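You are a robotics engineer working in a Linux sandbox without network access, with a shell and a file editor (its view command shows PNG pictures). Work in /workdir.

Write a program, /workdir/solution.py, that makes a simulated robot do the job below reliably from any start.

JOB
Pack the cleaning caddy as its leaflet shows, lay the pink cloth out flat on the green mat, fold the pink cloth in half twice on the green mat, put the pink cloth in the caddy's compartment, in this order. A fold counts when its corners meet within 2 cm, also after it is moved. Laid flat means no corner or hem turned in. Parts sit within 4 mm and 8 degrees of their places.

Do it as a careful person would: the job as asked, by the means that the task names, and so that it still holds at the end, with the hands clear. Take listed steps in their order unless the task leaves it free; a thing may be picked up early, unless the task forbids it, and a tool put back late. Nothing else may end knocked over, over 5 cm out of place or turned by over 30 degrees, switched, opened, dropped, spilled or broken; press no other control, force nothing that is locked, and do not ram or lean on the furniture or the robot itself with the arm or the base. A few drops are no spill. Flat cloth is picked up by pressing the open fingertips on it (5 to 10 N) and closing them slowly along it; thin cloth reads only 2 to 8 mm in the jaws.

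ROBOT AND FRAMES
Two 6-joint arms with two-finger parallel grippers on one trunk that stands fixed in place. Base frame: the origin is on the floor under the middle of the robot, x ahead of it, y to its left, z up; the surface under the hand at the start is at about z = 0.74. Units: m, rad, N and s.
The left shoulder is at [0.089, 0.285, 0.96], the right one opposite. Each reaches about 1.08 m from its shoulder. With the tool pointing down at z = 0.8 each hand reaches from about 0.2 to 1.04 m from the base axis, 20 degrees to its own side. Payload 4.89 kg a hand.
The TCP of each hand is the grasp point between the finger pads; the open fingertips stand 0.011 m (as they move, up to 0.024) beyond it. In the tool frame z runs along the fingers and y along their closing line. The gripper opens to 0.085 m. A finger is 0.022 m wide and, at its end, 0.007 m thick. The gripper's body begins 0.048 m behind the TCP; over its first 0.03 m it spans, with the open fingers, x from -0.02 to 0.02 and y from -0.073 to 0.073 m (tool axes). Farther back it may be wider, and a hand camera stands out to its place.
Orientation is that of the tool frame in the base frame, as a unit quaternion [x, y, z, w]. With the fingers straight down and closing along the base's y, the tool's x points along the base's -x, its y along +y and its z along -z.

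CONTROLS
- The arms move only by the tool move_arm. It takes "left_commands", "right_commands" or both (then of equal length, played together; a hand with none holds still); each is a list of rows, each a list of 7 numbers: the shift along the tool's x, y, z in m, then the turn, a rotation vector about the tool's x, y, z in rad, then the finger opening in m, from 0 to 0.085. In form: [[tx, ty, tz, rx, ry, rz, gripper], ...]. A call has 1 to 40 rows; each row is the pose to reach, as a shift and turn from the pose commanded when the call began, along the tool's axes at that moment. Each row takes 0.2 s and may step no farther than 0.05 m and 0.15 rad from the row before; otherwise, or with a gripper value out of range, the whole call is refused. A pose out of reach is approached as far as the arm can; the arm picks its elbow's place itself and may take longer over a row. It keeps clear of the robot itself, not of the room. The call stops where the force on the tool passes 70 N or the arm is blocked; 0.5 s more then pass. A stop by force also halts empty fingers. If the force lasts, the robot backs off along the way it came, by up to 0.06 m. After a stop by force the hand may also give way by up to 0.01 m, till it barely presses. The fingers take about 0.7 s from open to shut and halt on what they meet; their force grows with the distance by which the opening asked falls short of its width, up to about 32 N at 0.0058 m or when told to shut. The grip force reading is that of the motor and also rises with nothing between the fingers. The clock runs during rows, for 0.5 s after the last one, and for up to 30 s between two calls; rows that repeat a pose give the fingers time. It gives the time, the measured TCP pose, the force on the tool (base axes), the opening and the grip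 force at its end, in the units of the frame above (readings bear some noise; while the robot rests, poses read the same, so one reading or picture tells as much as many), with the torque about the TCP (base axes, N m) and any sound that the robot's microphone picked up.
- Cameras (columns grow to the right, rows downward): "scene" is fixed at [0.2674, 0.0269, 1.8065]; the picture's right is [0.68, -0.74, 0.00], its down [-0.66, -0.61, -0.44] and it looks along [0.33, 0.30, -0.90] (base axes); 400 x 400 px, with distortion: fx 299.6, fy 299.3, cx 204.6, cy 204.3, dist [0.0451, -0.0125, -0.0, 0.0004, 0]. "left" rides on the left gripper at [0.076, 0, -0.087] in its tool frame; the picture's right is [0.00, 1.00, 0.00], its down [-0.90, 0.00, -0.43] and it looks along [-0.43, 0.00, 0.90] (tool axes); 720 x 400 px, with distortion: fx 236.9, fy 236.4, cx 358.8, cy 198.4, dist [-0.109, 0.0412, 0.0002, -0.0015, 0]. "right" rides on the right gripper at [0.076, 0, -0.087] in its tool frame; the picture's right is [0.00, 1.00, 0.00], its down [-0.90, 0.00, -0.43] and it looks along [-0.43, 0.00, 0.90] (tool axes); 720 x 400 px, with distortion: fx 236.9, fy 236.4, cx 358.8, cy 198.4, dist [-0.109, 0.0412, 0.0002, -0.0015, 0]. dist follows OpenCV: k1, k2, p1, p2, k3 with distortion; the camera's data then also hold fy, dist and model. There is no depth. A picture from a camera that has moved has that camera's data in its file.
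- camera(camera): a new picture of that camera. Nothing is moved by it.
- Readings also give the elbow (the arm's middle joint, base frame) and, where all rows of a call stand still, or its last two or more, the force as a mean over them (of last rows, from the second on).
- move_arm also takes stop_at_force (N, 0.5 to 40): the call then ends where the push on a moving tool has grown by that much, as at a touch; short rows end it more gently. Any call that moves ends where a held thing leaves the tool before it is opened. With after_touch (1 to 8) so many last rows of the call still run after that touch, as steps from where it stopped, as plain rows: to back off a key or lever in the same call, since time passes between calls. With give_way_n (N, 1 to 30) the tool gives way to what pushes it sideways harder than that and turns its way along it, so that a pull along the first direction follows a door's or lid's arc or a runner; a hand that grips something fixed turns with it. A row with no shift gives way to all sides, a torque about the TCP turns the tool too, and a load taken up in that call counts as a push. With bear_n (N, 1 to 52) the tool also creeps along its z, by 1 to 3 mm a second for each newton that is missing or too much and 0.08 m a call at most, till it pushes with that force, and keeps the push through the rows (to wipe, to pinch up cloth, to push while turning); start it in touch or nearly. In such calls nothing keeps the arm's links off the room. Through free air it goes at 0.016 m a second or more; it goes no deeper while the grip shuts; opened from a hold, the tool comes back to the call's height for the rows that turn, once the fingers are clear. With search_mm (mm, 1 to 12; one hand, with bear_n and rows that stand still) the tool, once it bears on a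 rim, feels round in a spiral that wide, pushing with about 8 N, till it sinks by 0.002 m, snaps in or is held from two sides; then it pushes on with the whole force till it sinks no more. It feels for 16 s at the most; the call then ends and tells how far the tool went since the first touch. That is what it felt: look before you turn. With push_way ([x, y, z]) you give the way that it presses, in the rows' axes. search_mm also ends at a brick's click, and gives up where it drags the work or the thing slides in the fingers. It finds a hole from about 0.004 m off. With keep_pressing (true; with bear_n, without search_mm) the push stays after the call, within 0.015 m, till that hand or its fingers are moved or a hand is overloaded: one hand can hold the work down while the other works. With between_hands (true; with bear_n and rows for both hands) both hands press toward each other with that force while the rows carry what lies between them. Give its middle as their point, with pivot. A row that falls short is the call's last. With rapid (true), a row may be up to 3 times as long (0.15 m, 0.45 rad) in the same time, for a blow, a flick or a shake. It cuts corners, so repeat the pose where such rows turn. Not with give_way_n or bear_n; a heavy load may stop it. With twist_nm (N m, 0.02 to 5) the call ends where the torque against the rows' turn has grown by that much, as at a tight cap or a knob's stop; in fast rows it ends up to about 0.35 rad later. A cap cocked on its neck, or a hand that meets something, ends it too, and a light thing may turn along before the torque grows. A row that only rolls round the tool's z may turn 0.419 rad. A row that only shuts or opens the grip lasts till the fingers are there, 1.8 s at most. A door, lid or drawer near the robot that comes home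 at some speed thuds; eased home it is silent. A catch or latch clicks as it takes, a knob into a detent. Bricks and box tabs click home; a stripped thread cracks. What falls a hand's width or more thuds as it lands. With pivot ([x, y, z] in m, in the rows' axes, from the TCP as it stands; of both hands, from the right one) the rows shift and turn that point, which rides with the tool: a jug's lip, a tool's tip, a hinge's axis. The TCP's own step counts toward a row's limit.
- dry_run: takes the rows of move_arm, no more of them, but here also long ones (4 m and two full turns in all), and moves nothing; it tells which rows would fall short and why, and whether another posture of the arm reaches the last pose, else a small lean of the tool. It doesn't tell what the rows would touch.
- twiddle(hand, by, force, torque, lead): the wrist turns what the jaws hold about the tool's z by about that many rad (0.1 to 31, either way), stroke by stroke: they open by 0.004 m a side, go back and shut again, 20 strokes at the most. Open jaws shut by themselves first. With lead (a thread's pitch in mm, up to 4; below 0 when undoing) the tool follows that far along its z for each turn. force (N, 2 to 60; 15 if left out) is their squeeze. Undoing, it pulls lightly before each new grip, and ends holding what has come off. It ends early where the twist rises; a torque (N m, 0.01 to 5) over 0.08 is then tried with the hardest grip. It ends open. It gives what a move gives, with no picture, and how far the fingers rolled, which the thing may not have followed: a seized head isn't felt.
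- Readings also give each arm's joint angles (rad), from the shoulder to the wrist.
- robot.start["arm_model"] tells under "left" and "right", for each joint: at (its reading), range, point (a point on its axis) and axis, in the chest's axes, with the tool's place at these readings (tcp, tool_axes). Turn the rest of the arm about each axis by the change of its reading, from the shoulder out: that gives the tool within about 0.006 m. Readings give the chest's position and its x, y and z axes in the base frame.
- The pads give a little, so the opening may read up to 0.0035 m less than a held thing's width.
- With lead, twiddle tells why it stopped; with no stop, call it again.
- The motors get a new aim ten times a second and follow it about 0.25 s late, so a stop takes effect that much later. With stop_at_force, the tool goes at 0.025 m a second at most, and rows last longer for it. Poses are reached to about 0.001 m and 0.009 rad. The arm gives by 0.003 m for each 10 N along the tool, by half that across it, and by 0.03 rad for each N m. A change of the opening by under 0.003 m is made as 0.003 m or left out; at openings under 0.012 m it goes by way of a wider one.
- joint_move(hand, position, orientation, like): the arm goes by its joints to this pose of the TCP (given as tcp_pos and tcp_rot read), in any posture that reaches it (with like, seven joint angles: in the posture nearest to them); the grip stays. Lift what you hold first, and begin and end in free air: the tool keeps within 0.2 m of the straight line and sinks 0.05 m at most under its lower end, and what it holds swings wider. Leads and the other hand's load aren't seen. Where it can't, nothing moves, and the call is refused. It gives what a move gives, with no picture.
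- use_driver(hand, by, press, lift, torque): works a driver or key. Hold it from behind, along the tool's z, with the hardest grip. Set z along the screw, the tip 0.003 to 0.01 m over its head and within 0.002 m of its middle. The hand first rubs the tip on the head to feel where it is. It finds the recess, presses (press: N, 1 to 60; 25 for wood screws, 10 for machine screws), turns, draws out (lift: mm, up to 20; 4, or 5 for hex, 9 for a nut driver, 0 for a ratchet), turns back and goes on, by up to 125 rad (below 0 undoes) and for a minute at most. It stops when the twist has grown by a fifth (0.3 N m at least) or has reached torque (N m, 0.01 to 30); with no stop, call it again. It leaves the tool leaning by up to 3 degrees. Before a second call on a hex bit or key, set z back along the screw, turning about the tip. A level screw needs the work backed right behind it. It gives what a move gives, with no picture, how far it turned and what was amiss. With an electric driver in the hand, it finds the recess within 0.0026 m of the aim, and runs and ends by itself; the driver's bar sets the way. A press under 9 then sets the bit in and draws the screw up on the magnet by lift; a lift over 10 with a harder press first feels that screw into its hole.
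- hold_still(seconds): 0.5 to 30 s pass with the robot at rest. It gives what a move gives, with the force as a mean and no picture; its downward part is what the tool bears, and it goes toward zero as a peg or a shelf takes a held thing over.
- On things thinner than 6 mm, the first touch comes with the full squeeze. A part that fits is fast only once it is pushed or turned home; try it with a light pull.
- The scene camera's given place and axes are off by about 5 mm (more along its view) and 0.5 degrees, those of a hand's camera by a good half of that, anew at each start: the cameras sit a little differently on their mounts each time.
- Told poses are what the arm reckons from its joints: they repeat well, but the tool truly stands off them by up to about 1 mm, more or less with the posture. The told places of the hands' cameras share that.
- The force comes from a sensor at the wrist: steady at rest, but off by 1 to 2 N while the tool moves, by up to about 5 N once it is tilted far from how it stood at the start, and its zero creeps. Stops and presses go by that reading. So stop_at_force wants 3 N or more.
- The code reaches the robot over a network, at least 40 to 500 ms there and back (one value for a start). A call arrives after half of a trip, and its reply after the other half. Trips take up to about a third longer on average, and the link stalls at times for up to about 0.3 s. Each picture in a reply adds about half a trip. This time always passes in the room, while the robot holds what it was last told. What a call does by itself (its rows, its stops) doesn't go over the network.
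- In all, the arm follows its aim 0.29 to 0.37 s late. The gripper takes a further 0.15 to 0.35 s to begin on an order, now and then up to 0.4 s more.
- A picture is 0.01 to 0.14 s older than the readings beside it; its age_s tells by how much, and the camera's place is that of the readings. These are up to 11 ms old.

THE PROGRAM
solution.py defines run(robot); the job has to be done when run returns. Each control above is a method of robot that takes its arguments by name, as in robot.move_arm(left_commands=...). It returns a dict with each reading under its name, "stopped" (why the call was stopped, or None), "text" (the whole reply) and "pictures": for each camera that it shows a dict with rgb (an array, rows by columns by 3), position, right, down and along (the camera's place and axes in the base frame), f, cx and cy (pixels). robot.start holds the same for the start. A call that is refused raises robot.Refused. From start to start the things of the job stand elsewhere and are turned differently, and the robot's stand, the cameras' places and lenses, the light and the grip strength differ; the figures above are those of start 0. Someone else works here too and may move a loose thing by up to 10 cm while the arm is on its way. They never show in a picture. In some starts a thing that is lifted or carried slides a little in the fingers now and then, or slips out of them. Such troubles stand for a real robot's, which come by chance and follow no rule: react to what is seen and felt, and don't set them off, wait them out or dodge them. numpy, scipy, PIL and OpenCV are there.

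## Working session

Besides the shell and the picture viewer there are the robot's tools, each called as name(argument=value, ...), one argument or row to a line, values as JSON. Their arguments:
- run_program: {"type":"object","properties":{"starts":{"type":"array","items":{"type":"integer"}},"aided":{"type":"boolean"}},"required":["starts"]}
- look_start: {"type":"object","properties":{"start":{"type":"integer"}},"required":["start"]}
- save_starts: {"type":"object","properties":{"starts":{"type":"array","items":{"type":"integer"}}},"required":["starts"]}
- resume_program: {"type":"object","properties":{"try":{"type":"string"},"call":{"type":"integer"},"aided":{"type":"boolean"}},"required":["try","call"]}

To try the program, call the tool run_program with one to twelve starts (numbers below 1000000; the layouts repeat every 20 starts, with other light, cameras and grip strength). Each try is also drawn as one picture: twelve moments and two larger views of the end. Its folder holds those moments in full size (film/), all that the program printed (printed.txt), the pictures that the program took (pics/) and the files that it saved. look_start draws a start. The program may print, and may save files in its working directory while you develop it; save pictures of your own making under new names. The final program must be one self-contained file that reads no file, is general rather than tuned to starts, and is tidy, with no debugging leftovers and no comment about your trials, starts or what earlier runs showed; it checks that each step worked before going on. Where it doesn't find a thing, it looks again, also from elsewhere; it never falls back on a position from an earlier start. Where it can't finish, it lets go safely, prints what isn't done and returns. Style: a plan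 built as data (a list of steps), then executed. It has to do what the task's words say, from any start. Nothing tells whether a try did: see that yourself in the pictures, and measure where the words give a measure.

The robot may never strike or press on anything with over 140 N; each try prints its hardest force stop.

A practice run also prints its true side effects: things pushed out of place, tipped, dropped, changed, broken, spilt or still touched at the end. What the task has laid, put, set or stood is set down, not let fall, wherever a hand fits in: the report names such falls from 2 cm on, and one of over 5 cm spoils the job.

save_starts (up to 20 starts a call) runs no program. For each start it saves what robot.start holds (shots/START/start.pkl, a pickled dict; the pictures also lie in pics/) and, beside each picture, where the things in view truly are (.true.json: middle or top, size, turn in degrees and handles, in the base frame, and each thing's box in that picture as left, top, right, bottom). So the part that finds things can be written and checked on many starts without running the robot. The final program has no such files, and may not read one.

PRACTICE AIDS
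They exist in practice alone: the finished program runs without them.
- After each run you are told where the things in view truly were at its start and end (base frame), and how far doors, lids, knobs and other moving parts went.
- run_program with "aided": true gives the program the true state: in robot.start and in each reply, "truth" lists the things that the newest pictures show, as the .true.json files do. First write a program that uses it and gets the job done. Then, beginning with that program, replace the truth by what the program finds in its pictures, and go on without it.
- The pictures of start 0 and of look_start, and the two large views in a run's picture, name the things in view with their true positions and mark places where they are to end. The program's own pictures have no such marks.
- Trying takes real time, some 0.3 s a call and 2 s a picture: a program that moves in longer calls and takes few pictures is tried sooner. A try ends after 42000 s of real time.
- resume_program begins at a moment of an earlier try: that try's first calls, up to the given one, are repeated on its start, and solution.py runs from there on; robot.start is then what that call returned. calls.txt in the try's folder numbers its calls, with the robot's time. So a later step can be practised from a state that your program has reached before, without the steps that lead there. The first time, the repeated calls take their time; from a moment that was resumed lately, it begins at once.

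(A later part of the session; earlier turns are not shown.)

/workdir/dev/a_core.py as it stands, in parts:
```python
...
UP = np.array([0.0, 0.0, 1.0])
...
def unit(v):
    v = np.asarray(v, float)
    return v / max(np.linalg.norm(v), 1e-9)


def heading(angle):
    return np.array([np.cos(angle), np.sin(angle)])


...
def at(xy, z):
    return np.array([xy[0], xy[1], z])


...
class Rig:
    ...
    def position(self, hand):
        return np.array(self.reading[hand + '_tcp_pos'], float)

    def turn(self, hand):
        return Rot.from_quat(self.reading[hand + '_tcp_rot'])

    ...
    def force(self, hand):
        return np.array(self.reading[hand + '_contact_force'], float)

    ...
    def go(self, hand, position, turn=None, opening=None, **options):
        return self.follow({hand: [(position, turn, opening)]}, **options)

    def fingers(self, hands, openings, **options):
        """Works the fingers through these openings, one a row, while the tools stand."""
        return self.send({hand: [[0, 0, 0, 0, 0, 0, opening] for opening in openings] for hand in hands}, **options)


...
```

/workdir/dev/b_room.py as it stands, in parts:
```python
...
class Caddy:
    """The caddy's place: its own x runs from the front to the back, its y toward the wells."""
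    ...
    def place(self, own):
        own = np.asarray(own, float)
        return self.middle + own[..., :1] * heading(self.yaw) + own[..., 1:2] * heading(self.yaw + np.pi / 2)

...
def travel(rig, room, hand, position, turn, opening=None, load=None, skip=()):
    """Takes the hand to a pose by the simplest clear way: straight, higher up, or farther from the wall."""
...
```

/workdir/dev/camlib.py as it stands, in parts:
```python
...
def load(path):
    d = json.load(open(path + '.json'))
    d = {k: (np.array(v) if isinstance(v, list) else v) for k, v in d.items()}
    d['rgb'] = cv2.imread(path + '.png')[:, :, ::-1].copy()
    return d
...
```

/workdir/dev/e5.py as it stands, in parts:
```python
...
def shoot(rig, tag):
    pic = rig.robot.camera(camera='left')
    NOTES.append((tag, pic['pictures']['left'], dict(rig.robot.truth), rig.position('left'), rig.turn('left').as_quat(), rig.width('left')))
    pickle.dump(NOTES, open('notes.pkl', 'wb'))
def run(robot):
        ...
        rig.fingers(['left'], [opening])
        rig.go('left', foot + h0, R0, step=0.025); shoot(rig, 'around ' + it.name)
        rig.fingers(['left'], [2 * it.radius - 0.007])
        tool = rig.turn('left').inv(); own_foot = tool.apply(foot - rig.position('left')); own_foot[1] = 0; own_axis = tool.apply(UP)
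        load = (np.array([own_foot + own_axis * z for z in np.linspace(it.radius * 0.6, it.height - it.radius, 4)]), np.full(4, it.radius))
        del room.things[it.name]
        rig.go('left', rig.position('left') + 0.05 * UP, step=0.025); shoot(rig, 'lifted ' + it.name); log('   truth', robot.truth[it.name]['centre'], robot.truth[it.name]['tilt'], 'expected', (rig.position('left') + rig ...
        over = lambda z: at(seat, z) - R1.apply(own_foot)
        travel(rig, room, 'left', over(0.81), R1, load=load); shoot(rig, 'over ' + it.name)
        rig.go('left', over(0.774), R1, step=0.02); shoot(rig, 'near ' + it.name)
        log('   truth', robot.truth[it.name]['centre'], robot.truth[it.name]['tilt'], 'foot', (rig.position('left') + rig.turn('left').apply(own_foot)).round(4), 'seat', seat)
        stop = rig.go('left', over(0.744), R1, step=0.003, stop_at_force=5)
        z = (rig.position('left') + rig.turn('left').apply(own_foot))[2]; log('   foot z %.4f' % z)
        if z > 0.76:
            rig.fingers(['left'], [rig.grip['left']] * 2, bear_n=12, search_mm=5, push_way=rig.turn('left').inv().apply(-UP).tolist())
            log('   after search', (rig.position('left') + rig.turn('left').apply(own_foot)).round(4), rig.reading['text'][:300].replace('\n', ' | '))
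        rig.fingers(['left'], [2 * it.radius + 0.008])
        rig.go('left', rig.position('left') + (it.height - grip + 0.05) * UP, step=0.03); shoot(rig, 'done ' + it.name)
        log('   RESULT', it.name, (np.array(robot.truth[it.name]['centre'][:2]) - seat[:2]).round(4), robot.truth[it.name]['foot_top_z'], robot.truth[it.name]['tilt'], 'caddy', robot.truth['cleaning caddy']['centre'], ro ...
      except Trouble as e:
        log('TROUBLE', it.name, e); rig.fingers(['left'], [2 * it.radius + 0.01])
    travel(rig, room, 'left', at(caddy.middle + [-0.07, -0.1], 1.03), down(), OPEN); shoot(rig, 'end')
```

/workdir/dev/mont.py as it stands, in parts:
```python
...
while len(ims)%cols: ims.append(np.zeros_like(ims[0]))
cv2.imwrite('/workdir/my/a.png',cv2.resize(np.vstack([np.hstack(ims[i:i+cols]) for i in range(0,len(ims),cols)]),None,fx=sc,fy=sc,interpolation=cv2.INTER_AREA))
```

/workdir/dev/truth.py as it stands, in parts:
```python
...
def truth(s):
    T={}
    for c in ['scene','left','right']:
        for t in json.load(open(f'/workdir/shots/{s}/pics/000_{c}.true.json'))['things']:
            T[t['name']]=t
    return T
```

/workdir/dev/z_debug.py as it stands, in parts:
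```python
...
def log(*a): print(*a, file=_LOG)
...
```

```bash
cd /workdir; grep -v "pic left" runs/017_start0/log.txt | grep -v "^#" | cut -c1-250; echo; grep -v "pic left" runs/017_start3/log.txt | grep -E "^[^#]|STOP|search" | cut -c1-330
```

```text
alcohol bottle grip 0.058 pitch -0.65 yaws -1.75 -1.75 gaps 0.0076 0.0120
plan time 0.711632281
   truth [0.468, 0.598, 0.839] 0 expected [0.4681 0.5984 0.8385]
   truth [0.775, 0.565, 0.822] 0 foot [0.7758 0.5652 0.7735] seat [0.776 0.565 0.745]
   foot z 0.7453
   RESULT alcohol bottle [ 0.    -0.001] [0.745, 0.843] 0 caddy [0.71, 0.435, 0.755] -90.0
contact cleaner can grip 0.070 pitch -0.35 yaws -1.05 -1.05 gaps 0.0120 0.0120
plan time 1.434024864
   truth [0.587, 0.187, 0.842] 0 expected [0.5876 0.1868 0.8421]
   truth [0.776, 0.506, 0.826] 0 foot [0.7762 0.5066 0.7744] seat [0.776 0.507 0.745]
   foot z 0.7454
   RESULT contact cleaner can [0. 0.] [0.745, 0.849] 0 caddy [0.71, 0.435, 0.755] -90.0
swab tube grip 0.080 pitch -0.65 yaws -2.09 -2.09 gaps 0.0120 0.0120
plan time 1.167621745
   truth [0.496, 0.526, 0.835] 0 expected [0.4962 0.525  0.8349]
   truth [0.71, 0.565, 0.819] 1 foot [0.7102 0.5653 0.7741] seat [0.71  0.565 0.745]
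   foot z 0.7455
   RESULT swab tube [0. 0.] [0.745, 0.835] 0 caddy [0.71, 0.435, 0.755] -90.0
flux pen grip 0.075 pitch 0.35 yaws 0.87 0.87 gaps 0.0120 0.0120
plan time 0.7715925710000002
   truth [0.533, 0.39, 0.849] 0 expected [0.5328 0.3895 0.849 ]
   truth [0.71, 0.507, 0.833] 0 foot [0.7104 0.5066 0.7738] seat [0.71  0.507 0.745]
   foot z 0.7454
   RESULT flux pen [0. 0.] [0.745, 0.863] 0 caddy [0.71, 0.435, 0.755] -90.0
grease pot grip 0.055 pitch -0.65 yaws -2.09 -2.09 gaps 0.0120 0.0101
plan time 0.44122535600000035
   truth [0.545, 0.267, 0.815] 0 expected [0.5447 0.2667 0.8147]
   truth [0.644, 0.564, 0.798] 1 foot [0.6442 0.5645 0.7738] seat [0.644 0.565 0.745]
   foot z 0.7453
   RESULT grease pot [0. 0.] [0.745, 0.795] 0 caddy [0.71, 0.435, 0.755] -90.0
solder tube grip 0.080 pitch 0.35 yaws 0.70 0.70 gaps 0.0120 0.0120
plan time 1.4147096649999993
   truth [0.561, 0.494, 0.832] 1 expected [0.5604 0.4943 0.832 ]
   truth [0.644, 0.507, 0.817] 1 foot [0.6444 0.5077 0.774 ] seat [0.644 0.507 0.745]
   foot z 0.7449
   RESULT solder tube [0. 0.] [0.745, 0.831] 0 caddy [0.71, 0.435, 0.755] -90.0

alcohol bottle grip 0.058 pitch -0.65 yaws -1.75 -1.75 gaps 0.0120 0.0120
plan time 0.6104804779999999
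   truth [0.509, 0.175, 0.839] 0 expected [0.509  0.1744 0.8393]
   truth [0.727, 0.515, 0.824] 1 foot [0.727  0.5146 0.7743] seat [0.726 0.515 0.745]
   foot z 0.7448
   RESULT alcohol bottle [0. 0.] [0.745, 0.843] 0 caddy [0.66, 0.385, 0.755] -90.0
contact cleaner can grip 0.070 pitch -0.35 yaws -1.22 -1.22 gaps 0.0120 0.0120
plan time 1.344836607
   truth [0.55, 0.061, 0.842] 1 expected [0.5503 0.0601 0.8417]
   truth [0.726, 0.457, 0.826] 1 foot [0.7261 0.4568 0.7738] seat [0.726 0.457 0.745]
   foot z 0.7450
   RESULT contact cleaner can [-0.001  0.   ] [0.745, 0.849] 0 caddy [0.66, 0.385, 0.755] -90.0
swab tube grip 0.080 pitch -0.80 yaws -2.09 -2.09 gaps 0.0120 0.0120
plan time 1.3375918439999999
   truth [0.492, 0.515, 0.835] 0 expected [0.4918 0.5143 0.8352]
   truth [0.66, 0.515, 0.819] 0 foot [0.6603 0.5151 0.7745] seat [0.66  0.515 0.745]
   foot z 0.7449
   RESULT swab tube [0. 0.] [0.745, 0.835] 0 caddy [0.66, 0.385, 0.755] -90.0
flux pen grip 0.075 pitch 0.35 yaws 1.05 1.05 gaps 0.0120 0.0120
plan time 1.4427203119999996
   truth [0.483, 0.339, 0.849] 0 expected [0.4828 0.3391 0.8488]
   truth [0.659, 0.457, 0.833] 1 foot [0.6595 0.4571 0.7737] seat [0.66  0.457 0.745]
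   foot z 0.7449
   RESULT flux pen [ 0.    -0.001] [0.745, 0.863] 0 caddy [0.66, 0.385, 0.755] -90.0
grease pot grip 0.055 pitch -0.80 yaws -2.27 -2.27 gaps 0.0120 0.0106
plan time 0.6032459780000003
   truth [0.447, 0.113, 0.815] 0 expected [0.4457 0.113  0.8147]
   truth [0.595, 0.515, 0.799] 0 foot [0.5939 0.5148 0.7744] seat [0.594 0.515 0.745]
   foot z 0.7450
   RESULT grease pot [0.001 0.   ] [0.745, 0.795] 0 caddy [0.66, 0.385, 0.755] -90.0
solder tube grip 0.065 pitch 0.35 yaws 1.05 1.05 gaps 0.0120 0.0120
plan time 1.3678884559999993
   truth [0.448, 0.267, 0.833] 0 expected [0.4474 0.2661 0.8328]
   truth [0.596, 0.457, 0.817] 0 foot [0.5954 0.4561 0.7742] seat [0.594 0.457 0.745]
#110 t=175.5 l[0.5939, 0.4563, 0.8324] F[-1.0, -0.9, -0.3] w0.0224 stop_at_force=5 STOP stopped in row 6 (left hand): the force on the tool changed by as much as was asked; the commanded pose now lies on the row's line, as far along as th (7s)
   foot z 0.7635
#111 t=194.2 l[0.5948, 0.4621, 0.8133] F[-7.3, -1.0, 9.8] w0.0224 bear_n=12 search_mm=5  (83s)
   after search [0.5948 0.463  0.7444] clock: 194.2 | left_tcp_pos: [0.5948, 0.4621, 0.8133] | left_tcp_rot: [-0.491, 0.853, 0.09, 0.15] | left_contact_force: [-7.3, -1.0, 9.8] | left_mean force: [-1.81, -1.37, 7.68] | left_moment: [0.14, 0.1, 0.01] | left_grip_width: 0.0224 | left_gripper_force: 18.0 | left_joint angles: [-0.21
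   RESULT solder tube [-0.     0.005] [0.745, 0.831] 0 caddy [0.659, 0.39, 0.755] -91.0
```

```bash
cd /workdir && cat > dev/notes.py <<'EOF'
import sys,pickle,cv2,numpy as np
# usage: notes.py run cols scale filter...
N=pickle.load(open(sys.argv[1]+'/notes.pkl','rb')); cols=int(sys.argv[2]); sc=float(sys.argv[3])
ims=[]
for tag,pic,*_ in N:
    if any(f in tag for f in sys.argv[4:]):
        im=np.ascontiguousarray(cv2.rotate(np.asarray(pic['rgb'])[:,:,::-1],cv2.ROTATE_180)[:,140:580]); cv2.putText(im,tag,(5,390),0,0.6,(0,255,255),2); ims.append(im)
while len(ims)%cols: ims.append(np.zeros_like(ims[0]))
cv2.imwrite('/workdir/my/a.png',cv2.resize(np.vstack([np.hstack(ims[i:i+cols]) for i in range(0,len(ims),cols)]),None,fx=sc,fy=sc,interpolation=cv2.INTER_AREA))
EOF
python dev/notes.py runs/017_start0 4 0.9 calib hover over
```

```text
(no output)
```

View /workdir/my/a.png

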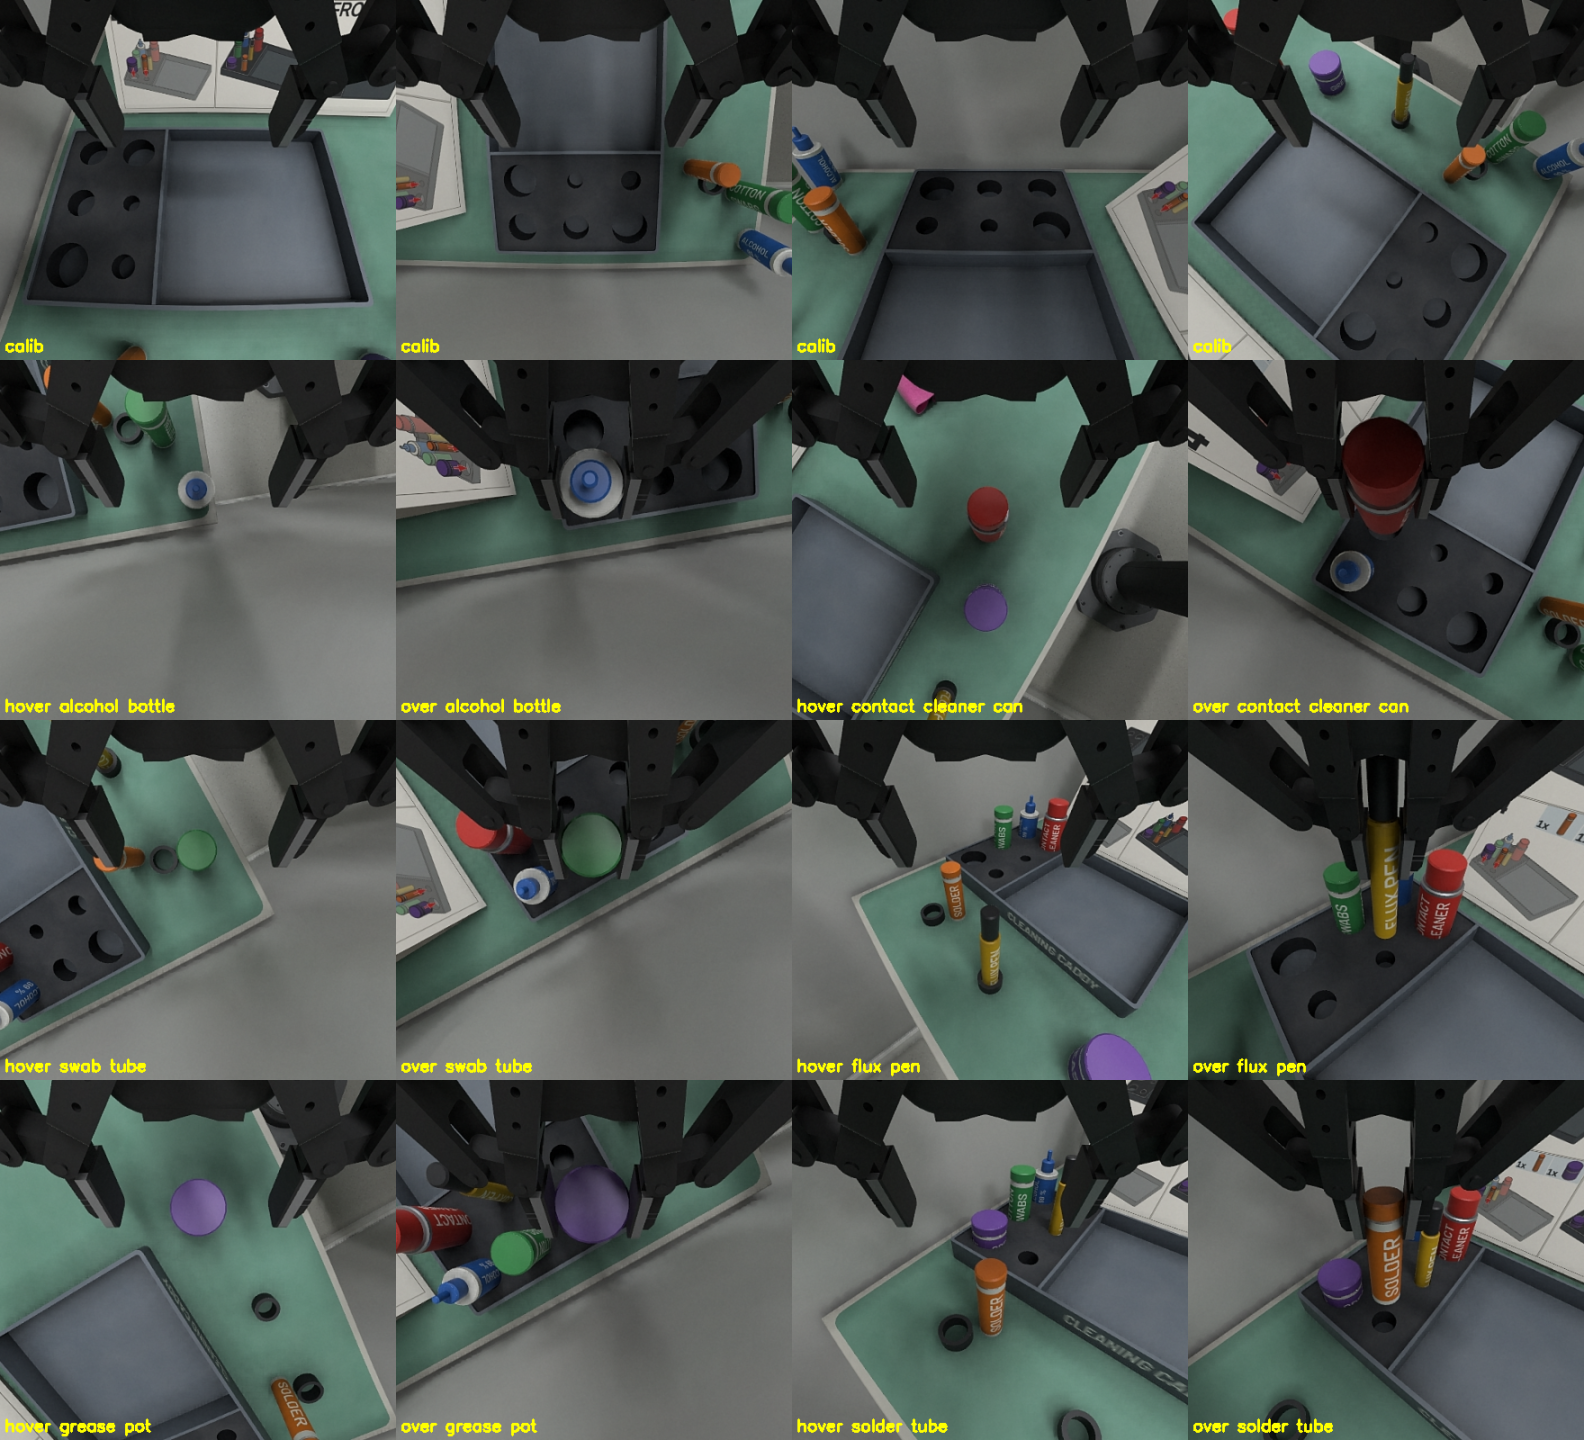

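```bash
cd /workdir && python - <<'EOF'
s=open('dev/e5.py').read()
a=s.index("        rig.go('left', over(0.774)"); b=s.index("        rig.fingers(['left'], [2 * it.radius + 0.008])")
s=s[:a]+'''        caddy.middle = np.array(robot.truth['cleaning caddy']['centre'][:2]); seat = at(caddy.place(it.well), Caddy.FLOOR_Z)
        rng = np.random.default_rng(int(robot.clock * 100)); err = rng.uniform(0.001, 0.003) * heading(rng.uniform(0, 7)); seat0 = seat.copy(); seat = seat + at(err, 0)
        for peck in range(5):
            rig.go('left', over(0.772), R1, step=0.02)
            if peck == 0: shoot(rig, 'near ' + it.name)
            f0, m0 = rig.force('left'), np.array(rig.reading['left_moment'])
            fo = rig.position('left') + rig.turn('left').apply(own_foot)
            stop = rig.go('left', over(0.744), R1, step=0.003, stop_at_force=5)
            z = (rig.position('left') + rig.turn('left').apply(own_foot))[2]
            log('   peck', peck, 'err', ((fo - seat0)[:2] * 1000).round(1), 'truth', robot.truth[it.name]['centre'], robot.truth[it.name]['tilt'], 'foot z %.4f' % z)
            if z < 0.752: break
            f0, m0 = rig.force('left'), np.array(rig.reading['left_moment'])
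            rig.go('left', rig.position('left') - 0.003 * UP, rest=2)
            f, m = rig.force('left') - f0, np.array(rig.reading['left_moment']) - m0
            arm = rig.turn('left').apply(own_foot); m = m - np.cross(arm, f)
            side = np.array([-m[1], m[0]]) / max(f[2], 1)
            z = (rig.position('left') + rig.turn('left').apply(own_foot))[2]
            log('      force', f.round(1), 'contact', (side * 1000).round(1), 'z %.4f' % z, 'caddy', robot.truth['cleaning caddy']['centre'])
            seat = seat - 0.0015 * at(unit(side), 0)
            rig.go('left', rig.position('left') + 0.008 * UP)
        seat = seat0
'''+s[b:]
s=s.replace("        travel(rig, room, 'left', over(0.81), R1, load=load); shoot(rig, 'over ' + it.name)","        travel(rig, room, 'left', over(0.83) + 0.03 * unit(at(R1.apply([-1, 0, 0])[:2], 0)) * (pitch < 0), R1, load=load); shoot(rig, 'over ' + it.name); log('   carried', robot.truth[it.name]['centre'], robot.truth[it.name]['tilt'], 'expected', (rig.position('left') + rig.turn('left').apply(own_foot + own_axis * it.height / 2)).round(4))\n        rig.go('left', over(0.82), R1)")
open('dev/e5.py','w').write(s)
EOF
cat dev/a_core.py dev/b_room.py dev/z_debug.py dev/e5.py > solution.py
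```

```text
(no output)
```

run_program(
  starts=[1,2,5,6,7,9,12,13],
  aided=true,
)

```text
start 1: the program ran to its end; ended at 228 s after 153 calls; force stops 0; side effects: none; picture: runs/018_start1/film.png
truly, at the start (base frame, m): alcohol bottle middle [0.556, 0.574, 0.789], turned -53.0 degrees; contact cleaner can middle [0.526, 0.287, 0.792], turned 127.0 degrees; swab tube middle [0.489, 0.531, 0.785], turned -112.0 degrees; flux pen middle [0.533, 0.389, 0.799], turned -90.0 degrees; grease pot middle [0.519, 0.069, 0.765], turned -143.0 degrees; solder tube middle [0.729, 0.187, 0.783], turned 54.0 degrees; pink cloth middle [0.771, -0.018, 0.759], its own corners [[0.732, -0.047, 0.741], [0.704, 0.018, 0.761], [0.694, -0.006, 0.764], [0.894, -0.104, 0.754]], 24% lying open; green mat top [0.798, -0.012, 0.74], turned 90.0 degrees; caddy's compartment top [0.71, 0.373, 0.745], turned 90.0 degrees; direction contact pad middle [0.523, -0.25, 0.75], turned -90.0 degrees; button contact pad middle [0.523, -0.325, 0.75], turned -90.0 degrees; front shell middle [0.613, -0.315, 0.752], turned -90.0 degrees; direction key middle [0.713, -0.265, 0.747], turned -90.0 degrees; menu key middle [0.773, -0.215, 0.747], turned -90.0 degrees; cleaning caddy middle [0.71, 0.435, 0.755], turned -90.0 degrees; menu key middle [0.773, -0.265, 0.747], turned -90.0 degrees
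truly, at the end (base frame, m): alcohol bottle middle [0.775, 0.566, 0.794], turned -83.0 degrees; contact cleaner can middle [0.777, 0.508, 0.797], turned 126.0 degrees; swab tube middle [0.711, 0.566, 0.79], turned -111.0 degrees; flux pen middle [0.71, 0.507, 0.804], turned -90.0 degrees; grease pot middle [0.643, 0.566, 0.77], turned -144.0 degrees; solder tube middle [0.644, 0.507, 0.788], turned 55.0 degrees; pink cloth middle [0.771, -0.018, 0.759], its own corners [[0.732, -0.047, 0.741], [0.704, 0.018, 0.761], [0.694, -0.006, 0.764], [0.894, -0.104, 0.754]], 24% lying open; green mat top [0.798, -0.012, 0.74], turned 90.0 degrees; caddy's compartment top [0.71, 0.374, 0.745], turned 90.0 degrees; button contact pad middle [0.523, -0.325, 0.75], turned -90.0 degrees; direction contact pad middle [0.523, -0.25, 0.75], turned -90.0 degrees; cleaning caddy middle [0.71, 0.436, 0.755], turned -90.0 degrees; menu contact pad middle [0.523, -0.395, 0.75], turned -90.0 degrees; front shell middle [0.613, -0.315, 0.752], turned -90.0 degrees; pad circuit board middle [0.523, -0.53, 0.753], turned -90.0 degrees; direction key middle [0.713, -0.265, 0.747], turned -90.0 degrees

start 2: the program ran to its end; ended at 272 s after 189 calls; force stops 0; side effects: none; picture: runs/018_start2/film.png
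truly, at the start (base frame, m): alcohol bottle middle [0.548, 0.44, 0.789], turned -34.0 degrees; contact cleaner can middle [0.542, 0.143, 0.792], turned -163.0 degrees; swab tube middle [0.501, 0.555, 0.785], turned -142.0 degrees; flux pen middle [0.533, 0.389, 0.799], turned -90.0 degrees; grease pot middle [0.53, 0.285, 0.765], turned -97.0 degrees; solder tube middle [0.477, 0.499, 0.783], turned 143.0 degrees; pink cloth middle [0.769, 0.061, 0.759], its own corners [[0.75, 0.043, 0.741], [0.699, 0.087, 0.757], [0.684, 0.059, 0.756], [0.891, -0.023, 0.742]], 24% lying open; green mat top [0.798, -0.012, 0.74], turned 90.0 degrees; caddy's compartment top [0.71, 0.373, 0.745], turned 90.0 degrees; cleaning caddy middle [0.71, 0.435, 0.755], turned -90.0 degrees; menu key middle [0.773, -0.215, 0.747], turned -90.0 degrees; direction contact pad middle [0.523, -0.25, 0.75], turned -90.0 degrees; direction key middle [0.713, -0.265, 0.747], turned -90.0 degrees; menu key middle [0.773, -0.265, 0.747], turned -90.0 degrees; front shell middle [0.613, -0.315, 0.752], turned -90.0 degrees; button contact pad middle [0.523, -0.325, 0.75], turned -90.0 degrees
truly, at the end (base frame, m): alcohol bottle middle [0.775, 0.566, 0.794], turned -117.0 degrees; contact cleaner can middle [0.775, 0.509, 0.797], turned -163.0 degrees; swab tube middle [0.709, 0.567, 0.79], turned -141.0 degrees; flux pen middle [0.709, 0.508, 0.804], turned -90.0 degrees; grease pot middle [0.643, 0.567, 0.77], turned -98.0 degrees; solder tube middle [0.644, 0.508, 0.788], turned 142.0 degrees; pink cloth middle [0.769, 0.061, 0.759], its own corners [[0.75, 0.043, 0.741], [0.699, 0.087, 0.757], [0.684, 0.059, 0.756], [0.891, -0.023, 0.742]], 24% lying open; green mat top [0.798, -0.012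, 0.74], turned 90.0 degrees; caddy's compartment top [0.71, 0.374, 0.745], turned 90.0 degrees; button contact pad middle [0.523, -0.325, 0.75], turned -90.0 degrees; direction contact pad middle [0.523, -0.25, 0.75], turned -90.0 degrees; cleaning caddy middle [0.71, 0.436, 0.755], turned -90.0 degrees; menu contact pad middle [0.523, -0.395, 0.75], turned -90.0 degrees; front shell middle [0.613, -0.315, 0.752], turned -90.0 degrees; pad circuit board middle [0.523, -0.53, 0.753], turned -90.0 degrees; leaflet middle [0.978, 0.38, 0.873], turned -85.0 degrees

start 5: the program crashed; ended at 3 s after 2 calls; force stops 0; side effects: none; picture: runs/018_start5/film.png
truly, at the start (base frame, m): alcohol bottle middle [0.596, 0.582, 0.789], turned -135.0 degrees; contact cleaner can middle [0.659, 0.295, 0.792], turned 60.0 degrees; swab tube middle [0.63, 0.692, 0.785], turned -57.0 degrees; flux pen middle [0.633, 0.489, 0.799], turned -90.0 degrees; grease pot middle [0.62, 0.424, 0.765], turned 30.0 degrees; solder tube middle [0.588, 0.354, 0.783], turned 53.0 degrees; pink cloth middle [0.833, 0.085, 0.76], its own corners [[0.816, 0.044, 0.741], [0.757, 0.123, 0.751], [0.798, 0.139, 0.789], [0.967, 0.054, 0.741]], 23% lying open; green mat top [0.898, 0.088, 0.74], turned 90.0 degrees; caddy's compartment top [0.81, 0.473, 0.745], turned 90.0 degrees; direction contact pad middle [0.623, -0.15, 0.75], turned -90.0 degrees; button contact pad middle [0.623, -0.225, 0.75], turned -90.0 degrees; front shell middle [0.713, -0.215, 0.752], turned -90.0 degrees
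truly, at the end (base frame, m): alcohol bottle middle [0.596, 0.582, 0.789], turned -135.0 degrees; contact cleaner can middle [0.659, 0.295, 0.792], turned 60.0 degrees; swab tube middle [0.63, 0.692, 0.785], turned -57.0 degrees; flux pen middle [0.633, 0.489, 0.799], turned -90.0 degrees; grease pot middle [0.62, 0.424, 0.765], turned 30.0 degrees; solder tube middle [0.588, 0.354, 0.783], turned 53.0 degrees; pink cloth middle [0.833, 0.085, 0.76], its own corners [[0.816, 0.044, 0.741], [0.757, 0.123, 0.751], [0.798, 0.139, 0.789], [0.967, 0.054, 0.741]], 23% lying open; green mat top [0.898, 0.088, 0.74], turned 90.0 degrees; caddy's compartment top [0.81, 0.473, 0.745], turned 90.0 degrees; menu contact pad middle [0.623, -0.295, 0.75], turned -90.0 degrees; button contact pad middle [0.623, -0.225, 0.75], turned -90.0 degrees; pad circuit board middle [0.623, -0.43, 0.753], turned -90.0 degrees; direction contact pad middle [0.623, -0.15, 0.75], turned -90.0 degrees; front shell middle [0.713, -0.215, 0.752], turned -90.0 degrees; back shell middle [0.713, -0.42, 0.748], turned -90.0 degrees
Traceback (most recent call last):
  File "solution.py", line 459, in run
    caddy = Caddy(robot.truth['cleaning caddy']['centre'][:2], 0.0)
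                  ~~~~~~~~~~~^^^^^^^^^^^^^^^^^^
KeyError: 'cleaning caddy'

start 6: the program ran to its end; ended at 254 s after 157 calls; force stops 0; side effects: none; picture: runs/018_start6/film.png
truly, at the start (base frame, m): alcohol bottle middle [0.592, 0.543, 0.789], turned 175.0 degrees; contact cleaner can middle [0.684, 0.223, 0.792], turned -151.0 degrees; swab tube middle [0.647, 0.367, 0.785], turned 5.0 degrees; flux pen middle [0.633, 0.439, 0.799], turned -90.0 degrees; grease pot middle [0.771, 0.264, 0.765], turned -105.0 degrees; solder tube middle [0.666, 0.584, 0.783], turned -147.0 degrees; pink cloth middle [0.885, 0.076, 0.759], its own corners [[0.848, 0.04, 0.741], [0.807, 0.097, 0.768], [0.824, 0.052, 0.787], [1.012, 0.019, 0.742]], 23% lying open; green mat top [0.898, 0.038, 0.74], turned 90.0 degrees; caddy's compartment top [0.81, 0.423, 0.745], turned 90.0 degrees; direction contact pad middle [0.623, -0.2, 0.75], turned -90.0 degrees; button contact pad middle [0.623, -0.275, 0.75], turned -90.0 degrees; front shell middle [0.713, -0.265, 0.752], turned -90.0 degrees; cleaning caddy middle [0.81, 0.485, 0.755], turned -90.0 degrees; direction key middle [0.813, -0.215, 0.747], turned -90.0 degrees
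truly, at the end (base frame, m): alcohol bottle middle [0.879, 0.613, 0.794], turned 175.0 degrees; contact cleaner can middle [0.878, 0.555, 0.797], turned -152.0 degrees; swab tube middle [0.813, 0.613, 0.79], turned 4.0 degrees; flux pen middle [0.812, 0.555, 0.804], turned -90.0 degrees; grease pot middle [0.746, 0.615, 0.77], turned -105.0 degrees; solder tube middle [0.745, 0.556, 0.788], turned -148.0 degrees; pink cloth middle [0.885, 0.076, 0.759], its own corners [[0.848, 0.04, 0.741], [0.807, 0.097, 0.768], [0.824, 0.052, 0.787], [1.012, 0.019, 0.742]], 23% lying open; caddy's compartment top [0.811, 0.422, 0.745], turned 90.0 degrees; cleaning caddy middle [0.812, 0.484, 0.755], turned -90.0 degrees; button contact pad middle [0.623, -0.275, 0.75], turned -90.0 degrees; menu contact pad middle [0.623, -0.345, 0.75], turned -90.0 degrees; direction contact pad middle [0.623, -0.2, 0.75], turned -90.0 degrees; pad circuit board middle [0.623, -0.48, 0.753], turned -90.0 degrees; front shell middle [0.713, -0.265, 0.752], turned -90.0 degrees; leaflet middle [1.104, 0.365, 0.873], turned -92.0 degrees; back shell middle [0.713, -0.47, 0.748], turned -90.0 degrees

start 7: the program ran to its end; ended at 205 s after 135 calls; force stops 0; side effects: none; picture: runs/018_start7/film.png
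truly, at the start (base frame, m): alcohol bottle middle [0.602, 0.647, 0.789], turned 172.0 degrees; contact cleaner can middle [0.536, 0.36, 0.792], turned -118.0 degrees; swab tube middle [0.522, 0.45, 0.785], turned 53.0 degrees; flux pen middle [0.583, 0.439, 0.799], turned -90.0 degrees; grease pot middle [0.773, 0.217, 0.765], turned -49.0 degrees; solder tube middle [0.549, 0.534, 0.783], turned -107.0 degrees; pink cloth middle [0.816, 0.102, 0.758], its own corners [[0.789, 0.066, 0.741], [0.746, 0.118, 0.758], [0.727, 0.102, 0.757], [0.958, 0.046, 0.749]], 24% lying open; green mat top [0.848, 0.038, 0.74], turned 90.0 degrees; caddy's compartment top [0.76, 0.423, 0.745], turned 90.0 degrees; direction contact pad middle [0.573, -0.2, 0.75], turned -90.0 degrees; direction key middle [0.763, -0.215, 0.747], turned -90.0 degrees; front shell middle [0.663, -0.265, 0.752], turned -90.0 degrees; button contact pad middle [0.573, -0.275, 0.75], turned -90.0 degrees; menu key middle [0.823, -0.165, 0.747], turned -90.0 degrees; cleaning caddy middle [0.76, 0.485, 0.755], turned -90.0 degrees; menu key middle [0.823, -0.215, 0.747], turned -90.0 degrees
truly, at the end (base frame, m): alcohol bottle middle [0.826, 0.615, 0.794], turned 172.0 degrees; contact cleaner can middle [0.827, 0.558, 0.797], turned -118.0 degrees; swab tube middle [0.761, 0.615, 0.79], turned 51.0 degrees; flux pen middle [0.761, 0.557, 0.804], turned -89.0 degrees; grease pot middle [0.695, 0.614, 0.77], turned -49.0 degrees; solder tube middle [0.694, 0.557, 0.788], turned -106.0 degrees; pink cloth middle [0.816, 0.102, 0.758], its own corners [[0.789, 0.066, 0.741], [0.746, 0.118, 0.758], [0.727, 0.102, 0.757], [0.958, 0.046, 0.749]], 24% lying open; green mat top [0.848, 0.038, 0.74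], turned 90.0 degrees; caddy's compartment top [0.761, 0.423, 0.745], turned 90.0 degrees; cleaning caddy middle [0.761, 0.485, 0.755], turned -90.0 degrees; button contact pad middle [0.573, -0.275, 0.75], turned -90.0 degrees; menu contact pad middle [0.573, -0.345, 0.75], turned -90.0 degrees; direction contact pad middle [0.573, -0.2, 0.75], turned -90.0 degrees; pad circuit board middle [0.573, -0.48, 0.753], turned -90.0 degrees; front shell middle [0.663, -0.265, 0.752], turned -90.0 degrees; leaflet middle [1.029, 0.417, 0.873], turned -83.0 degrees

start 9: the program ran to its end; ended at 233 s after 165 calls; force stops 0; side effects: none; picture: runs/018_start9/film.png
truly, at the start (base frame, m): alcohol bottle middle [0.485, 0.375, 0.789], turned -51.0 degrees; contact cleaner can middle [0.429, 0.465, 0.792], turned 169.0 degrees; swab tube middle [0.512, 0.679, 0.785], turned -27.0 degrees; flux pen middle [0.483, 0.489, 0.799], turned -90.0 degrees; grease pot middle [0.492, 0.178, 0.765], turned 18.0 degrees; solder tube middle [0.594, 0.229, 0.783], turned 138.0 degrees; pink cloth middle [0.726, 0.088, 0.758], its own corners [[0.699, 0.069, 0.741], [0.664, 0.127, 0.769], [0.653, 0.105, 0.769], [0.847, 0.0, 0.743]], 25% lying open; caddy's compartment top [0.66, 0.473, 0.745], turned 90.0 degrees; direction contact pad middle [0.473, -0.15, 0.75], turned -90.0 degrees; menu key middle [0.723, -0.115, 0.747], turned -90.0 degrees; direction key middle [0.663, -0.165, 0.747], turned -90.0 degrees; front shell middle [0.563, -0.215, 0.752], turned -90.0 degrees; menu key middle [0.723, -0.165, 0.747], turned -90.0 degrees; cleaning caddy middle [0.66, 0.535, 0.755], turned -90.0 degrees; button contact pad middle [0.473, -0.225, 0.75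], turned -90.0 degrees
truly, at the end (base frame, m): alcohol bottle middle [0.727, 0.664, 0.794], turned -51.0 degrees; contact cleaner can middle [0.727, 0.607, 0.797], turned 169.0 degrees; swab tube middle [0.661, 0.663, 0.79], turned -26.0 degrees; flux pen middle [0.661, 0.606, 0.804], turned -90.0 degrees; grease pot middle [0.595, 0.663, 0.77], turned 18.0 degrees; solder tube middle [0.594, 0.606, 0.788], turned 131.0 degrees; pink cloth middle [0.726, 0.088, 0.758], its own corners [[0.699, 0.069, 0.741], [0.664, 0.127, 0.769], [0.653, 0.105, 0.769], [0.847, 0.0, 0.743]], 25% lying open; green mat top [0.748, 0.088, 0.74], turned 90.0 degrees; caddy's compartment top [0.661, 0.472, 0.745], turned 90.0 degrees; menu contact pad middle [0.473, -0.295, 0.75], turned -90.0 degrees; button contact pad middle [0.473, -0.225, 0.75], turned -90.0 degrees; cleaning caddy middle [0.661, 0.534, 0.755], turned -90.0 degrees; pad circuit board middle [0.473, -0.43, 0.753], turned -90.0 degrees; front shell middle [0.563, -0.215, 0.752], turned -90.0 degrees; direction contact pad middle [0.473, -0.15, 0.75], turned -90.0 degrees; back shell middle [0.563, -0.42, 0.748], turned -90.0 degrees

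start 12: the program ran to its end; ended at 210 s after 139 calls; force stops 0; side effects: none; picture: runs/018_start12/film.png
truly, at the start (base frame, m): alcohol bottle middle [0.464, 0.338, 0.789], turned -45.0 degrees; contact cleaner can middle [0.613, 0.294, 0.792], turned 23.0 degrees; swab tube middle [0.448, 0.543, 0.785], turned -53.0 degrees; flux pen middle [0.433, 0.489, 0.799], turned -90.0 degrees; grease pot middle [0.416, 0.421, 0.765], turned -124.0 degrees; solder tube middle [0.394, 0.667, 0.783], turned 67.0 degrees; pink cloth middle [0.577, 0.136, 0.763], its own corners [[0.558, 0.098, 0.741], [0.498, 0.178, 0.756], [0.532, 0.124, 0.792], [0.704, 0.09, 0.742]], 22% lying open; green mat top [0.698, 0.088, 0.74], turned 90.0 degrees; caddy's compartment top [0.61, 0.473, 0.745], turned 90.0 degrees; cleaning caddy middle [0.61, 0.535, 0.755], turned -90.0 degrees; menu key middle [0.673, -0.115, 0.747], turned -90.0 degrees; direction key middle [0.613, -0.165, 0.747], turned -90.0 degrees; direction contact pad middle [0.423, -0.15, 0.75], turned -90.0 degrees; menu key middle [0.673, -0.165, 0.747], turned -90.0 degrees; front shell middle [0.513, -0.215, 0.752], turned -90.0 degrees; button contact pad middle [0.423, -0.225, 0.75], turned -90.0 degrees
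truly, at the end (base frame, m): alcohol bottle middle [0.675, 0.662, 0.794], turned -46.0 degrees; contact cleaner can middle [0.674, 0.605, 0.797], turned 23.0 degrees; swab tube middle [0.609, 0.663, 0.79], turned -54.0 degrees; flux pen middle [0.609, 0.605, 0.804], turned -89.0 degrees; grease pot middle [0.544, 0.663, 0.77], turned -154.0 degrees; solder tube middle [0.543, 0.605, 0.788], turned 68.0 degrees; pink cloth middle [0.577, 0.136, 0.763], its own corners [[0.558, 0.098, 0.741], [0.498, 0.178, 0.756], [0.532, 0.124, 0.792], [0.704, 0.09, 0.742]], 22% lying open; green mat top [0.698, 0.088, 0.74], turned 90.0 degrees; caddy's compartment top [0.609, 0.471, 0.745], turned 90.0 degrees; menu contact pad middle [0.423, -0.295, 0.75], turned -90.0 degrees; button contact pad middle [0.423, -0.225, 0.75], turned -90.0 degrees; cleaning caddy middle [0.609, 0.533, 0.755], turned -90.0 degrees; front shell middle [0.513, -0.215, 0.752], turned -90.0 degrees; back shell middle [0.513, -0.42, 0.748], turned -90.0 degrees; pad circuit board middle [0.423, -0.43, 0.753], turned -90.0 degrees; direction contact pad middle [0.423, -0.15, 0.75], turned -90.0 degrees

start 13: the program ran to its end; ended at 341 s after 203 calls; force stops 0; side effects: none; picture: runs/018_start13/film.png
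truly, at the start (base frame, m): alcohol bottle middle [0.498, 0.172, 0.789], turned 67.0 degrees; contact cleaner can middle [0.449, 0.504, 0.792], turned -34.0 degrees; swab tube middle [0.456, 0.308, 0.785], turned 156.0 degrees; flux pen middle [0.483, 0.389, 0.799], turned -90.0 degrees; grease pot middle [0.516, 0.241, 0.765], turned -167.0 degrees; solder tube middle [0.499, 0.592, 0.783], turned -147.0 degrees; pink cloth middle [0.6, 0.055, 0.758], its own corners [[0.595, 0.001, 0.741], [0.531, 0.076, 0.758], [0.538, 0.02, 0.767], [0.747, 0.058, 0.743]], 24% lying open; green mat top [0.748, -0.012, 0.74], turned 90.0 degrees; caddy's compartment top [0.66, 0.373, 0.745], turned 90.0 degrees; cleaning caddy middle [0.66, 0.435, 0.755], turned -90.0 degrees; direction contact pad middle [0.473, -0.25, 0.75], turned -90.0 degrees; leaflet middle [0.913, 0.385, 0.873], turned -86.0 degrees; menu key middle [0.723, -0.215, 0.747], turned -90.0 degrees; direction key middle [0.663, -0.265, 0.747], turned -90.0 degrees; front shell middle [0.563, -0.315, 0.752], turned -90.0 degrees; menu key middle [0.723, -0.265, 0.747], turned -90.0 degrees
truly, at the end (base frame, m): alcohol bottle middle [0.725, 0.569, 0.794], turned 68.0 degrees; contact cleaner can middle [0.726, 0.511, 0.797], turned -34.0 degrees; swab tube middle [0.659, 0.569, 0.79], turned 163.0 degrees; flux pen middle [0.659, 0.511, 0.804], turned -90.0 degrees; grease pot middle [0.593, 0.568, 0.77], turned -168.0 degrees; solder tube middle [0.594, 0.51, 0.788], turned -130.0 degrees; pink cloth middle [0.6, 0.055, 0.758], its own corners [[0.595, 0.001, 0.741], [0.531, 0.076, 0.758], [0.538, 0.02, 0.767], [0.747, 0.058, 0.743]], 24% lying open; green mat top [0.748, -0.012, 0.74], turned 90.0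 degrees; caddy's compartment top [0.661, 0.377, 0.745], turned 90.0 degrees; button contact pad middle [0.473, -0.325, 0.75], turned -90.0 degrees; direction contact pad middle [0.473, -0.25, 0.75], turned -90.0 degrees; menu contact pad middle [0.473, -0.395, 0.75], turned -90.0 degrees; cleaning caddy middle [0.66, 0.439, 0.755], turned -90.0 degrees; front shell middle [0.563, -0.315, 0.752], turned -90.0 degrees; direction key middle [0.663, -0.265, 0.747], turned -90.0 degrees; leaflet middle [0.913, 0.385, 0.873], turned -86.0 degrees
```

```bash
cd /workdir; for s in 1 2 6 7 9 12 13; do echo "== $s"; grep -E "TROUBLE|MOVED|calib|left the tool|sound|heard" runs/018_start$s/log.txt | cut -c1-200; done; echo; grep -hE "peck|force \[" runs/018_start13/log.txt runs/018_start2/log.txt | sed 's/truth.*foot/foot/; s/caddy.*//' | cut -c1-90 | paste -sd' ' | sed 's/  */ /g; s/peck 0/\npeck 0/g'
```

```text
== 1
== 2
== 6
== 7
== 9
== 12
== 13

 
peck 0 err [0.7 1.8] foot z 0.7642 force [-0.8 -2.2 0. ] contact [ -1.7 -37.1] z 0.7609 peck 1 err [0.8 3.2] foot z 0.7646 force [ 0.4 -1.6 -0.2] contact [ 15.8 -32.9] z 0.7616 peck 2 err [0.2 4.7] foot z 0.7645 force [-1.8 -1.7 4.5] contact [26.6 5. ] z 0.7636 peck 3 err [-1.5 3.7] foot z 0.7635 force [ 0.6 -1.1 0.6] contact [ 33.9 -124.5] z 0.7607 peck 4 err [-2. 5.8] foot z 0.7648 force [-0.3 -0.9 0.3] contact [118.2 -76.2] z 0.7619 
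peck 0 err [0.9 0.8] foot z 0.7644 force [-2.7 -0.9 6.1] contact [21.4 2.8] z 0.7645 peck 1 err [ 0.6 -0.5] foot z 0.7639 force [-0.1 -0.6 0.1] contact [-62.7 123.4] z 0.7608 peck 2 err [ 1.2 -0.6] foot z 0.7648 force [-3.3 0.1 4.4] contact [29.6 -1.6] z 0.7645 peck 3 err [-1.4 -0.7] foot z 0.7633 force [-1.3 1.5 0.9] contact [44.4 11.5] z 0.7618 peck 4 err [-2.8 -0.9] foot z 0.7451 
peck 0 err [1.3 2.4] foot z 0.7651 force [-1.9 -0.5 4.8] contact [21.7 -5.5] z 0.7646 peck 1 err [-1.3 3.1] foot z 0.7645 force [-1.7 -1.4 4.5] contact [10.6 -6.5] z 0.7638 peck 2 err [-1.9 4. ] foot z 0.7642 force [ 1. -0.2 -0.2] contact [ -32.8 -103.1] z 0.7615 peck 3 err [-2. 3.9] foot z 0.7652 force [-1. -1.3 4.3] contact [ 6.8 -1.5] z 0.7640 peck 4 err [-2.4 5.7] foot z 0.7648 force [ 1.6 -0.1 3.9] contact [-15.2 -19.5] z 0.7640 
peck 0 err [-2.4 -0.1] foot z 0.7448 
peck 0 err [ 0.2 -1.6] foot z 0.7646 force [-0.8 -0.2 0.2] contact [-155.1 -49. ] z 0.7612 peck 1 err [ 1.7 -1.2] foot z 0.7656 force [-3. -0.6 5.5] contact [25.7 10.2] z 0.7651 peck 2 err [ 0. -1.8] foot z 0.7647 force [-2.2 0.6 6. ] contact [7.9 0.9] z 0.7639 peck 3 err [-1. -2.] foot z 0.7450 
peck 0 err [-0.8 1.1] foot z 0.7628 force [ 0.9 -1.4 0.7] contact [-11. -15.8] z 0.7616 peck 1 err [0.2 2.2] foot z 0.7654 force [-0.8 -1.9 4.6] contact [-12.5 2.9] z 0.7644 peck 2 err [0.9 2. ] foot z 0.7651 force [-3.1 -1.2 5.4] contact [18.7 16.8] z 0.7642 peck 3 err [0.2 1.7] foot z 0.7643 force [-1. -1.2 0.8] contact [-41.9 40.4] z 0.7611 peck 4 err [1.8 0.2] foot z 0.7645 force [-2.3 0.3 5.9] contact [ 9.7 -10.2] z 0.7640 
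peck 0 err [2.3 3. ] foot z 0.7656 force [-0.3 -2.2 4.1] contact [-2.8 8. ] z 0.7651 peck 1 err [2.4 0.7] foot z 0.7638 force [ 0.9 -0.4 -1.5] contact [-24.2 7.5] z 0.7607 peck 2 err [ 3.8 -0.4] foot z 0.7654 force [-2.1 -0.3 5.5] contact [13.9 -2.7] z 0.7650 peck 3 err [2.7 0.9] foot z 0.7635 force [-0.2 -0.1 0.7] contact [ 31.9 -55.6] z 0.7605 peck 4 err [1.7 1.6] foot z 0.7649 force [-0.7 -1.9 -1.3] contact [-17.8 157. ] z 0.7612 
peck 0 err [-1.1 1.2] foot z 0.7647 force [ 0.8 -1.5 4. ] contact [ 3. 27.3] z 0.7642 peck 1 err [-1. 0.4] foot z 0.7453 
peck 0 err [-2. 2.1] foot z 0.7646 force [1.8 0.2 0.3] contact [ -19.3 -216.7] z 0.7612 peck 1 err [-1.4 3.2] foot z 0.7652 force [ 1. -1.5 3. ] contact [11.7 57.6] z 0.7648 peck 2 err [-0.3 2.5] foot z 0.7455 
peck 0 err [1.7 1.1] foot z 0.7641 force [-1.2 -1.4 -0.1] contact [-85.7 80. ] z 0.7611 peck 1 err [ 2.3 -0.1] foot z 0.7646 force [-2.8 0.8 4.1] contact [11.3 9.1] z 0.7641 peck 2 err [ 2.4 -1.9] foot z 0.7644 force [-1.8 0.3 0.3] contact [ -9.1 205.8] z 0.7613 peck 3 err [ 1.4 -3. ] foot z 0.7647 force [-1.8 2.5 6.2] contact [3.8 0. ] z 0.7647 peck 4 err [ 0.4 -2.1] foot z 0.7641 force [-0.5 3.7 0.2] contact [ -31.1 -200.9] z 0.7611 
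peck 0 err [-2.4 2.1] foot z 0.7653 force [ 1.4 -1.4 4.6] contact [-7.6 2.7] z 0.7645 peck 1 err [-1.3 1.2] foot z 0.7650 force [-0.9 -1.8 -0.2] contact [51.1 82.1] z 0.7615 peck 2 err [-1.4 -0.6] foot z 0.7449 
peck 0 err [ 2.1 -0.4] foot z 0.7649 force [-0.4 -1.2 0.1] contact [-96.8 49.6] z 0.7622 peck 1 err [3.6 0.1] foot z 0.7657 force [-2.1 -1.5 5.6] contact [ 3.7 12.4] z 0.7653 peck 2 err [ 2.7 -2. ] foot z 0.7655 force [-1.9 1. 4.5] contact [ 16.6 -15.6] z 0.7647 peck 3 err [ 0.6 -0.9] foot z 0.7453
```

```bash
cd /workdir && python - <<'EOF'
import re,glob,numpy as np
for f in sorted(glob.glob('runs/018_start*/log.txt')):
    out=[]
    for l in open(f):
        m=re.match(r'\s+(carried|truth) \[(.*?)\] (\d+) expected \[(.*?)\]',l)
        if m:
            d=(np.array(eval(m[2]))-np.array(m[4].split(),float))*1000
            if np.abs(d).max()>1.6 or int(m[3])>1: out.append((m[1],d.round(1).tolist(),m[3]))
    print(f,out)
EOF
```

```text
runs/018_start1/log.txt []
runs/018_start12/log.txt []
runs/018_start13/log.txt []
runs/018_start2/log.txt []
runs/018_start5/log.txt []
runs/018_start6/log.txt [('carried', [0.5, -1.5, -2.2], '2')]
runs/018_start7/log.txt []
runs/018_start9/log.txt []
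```

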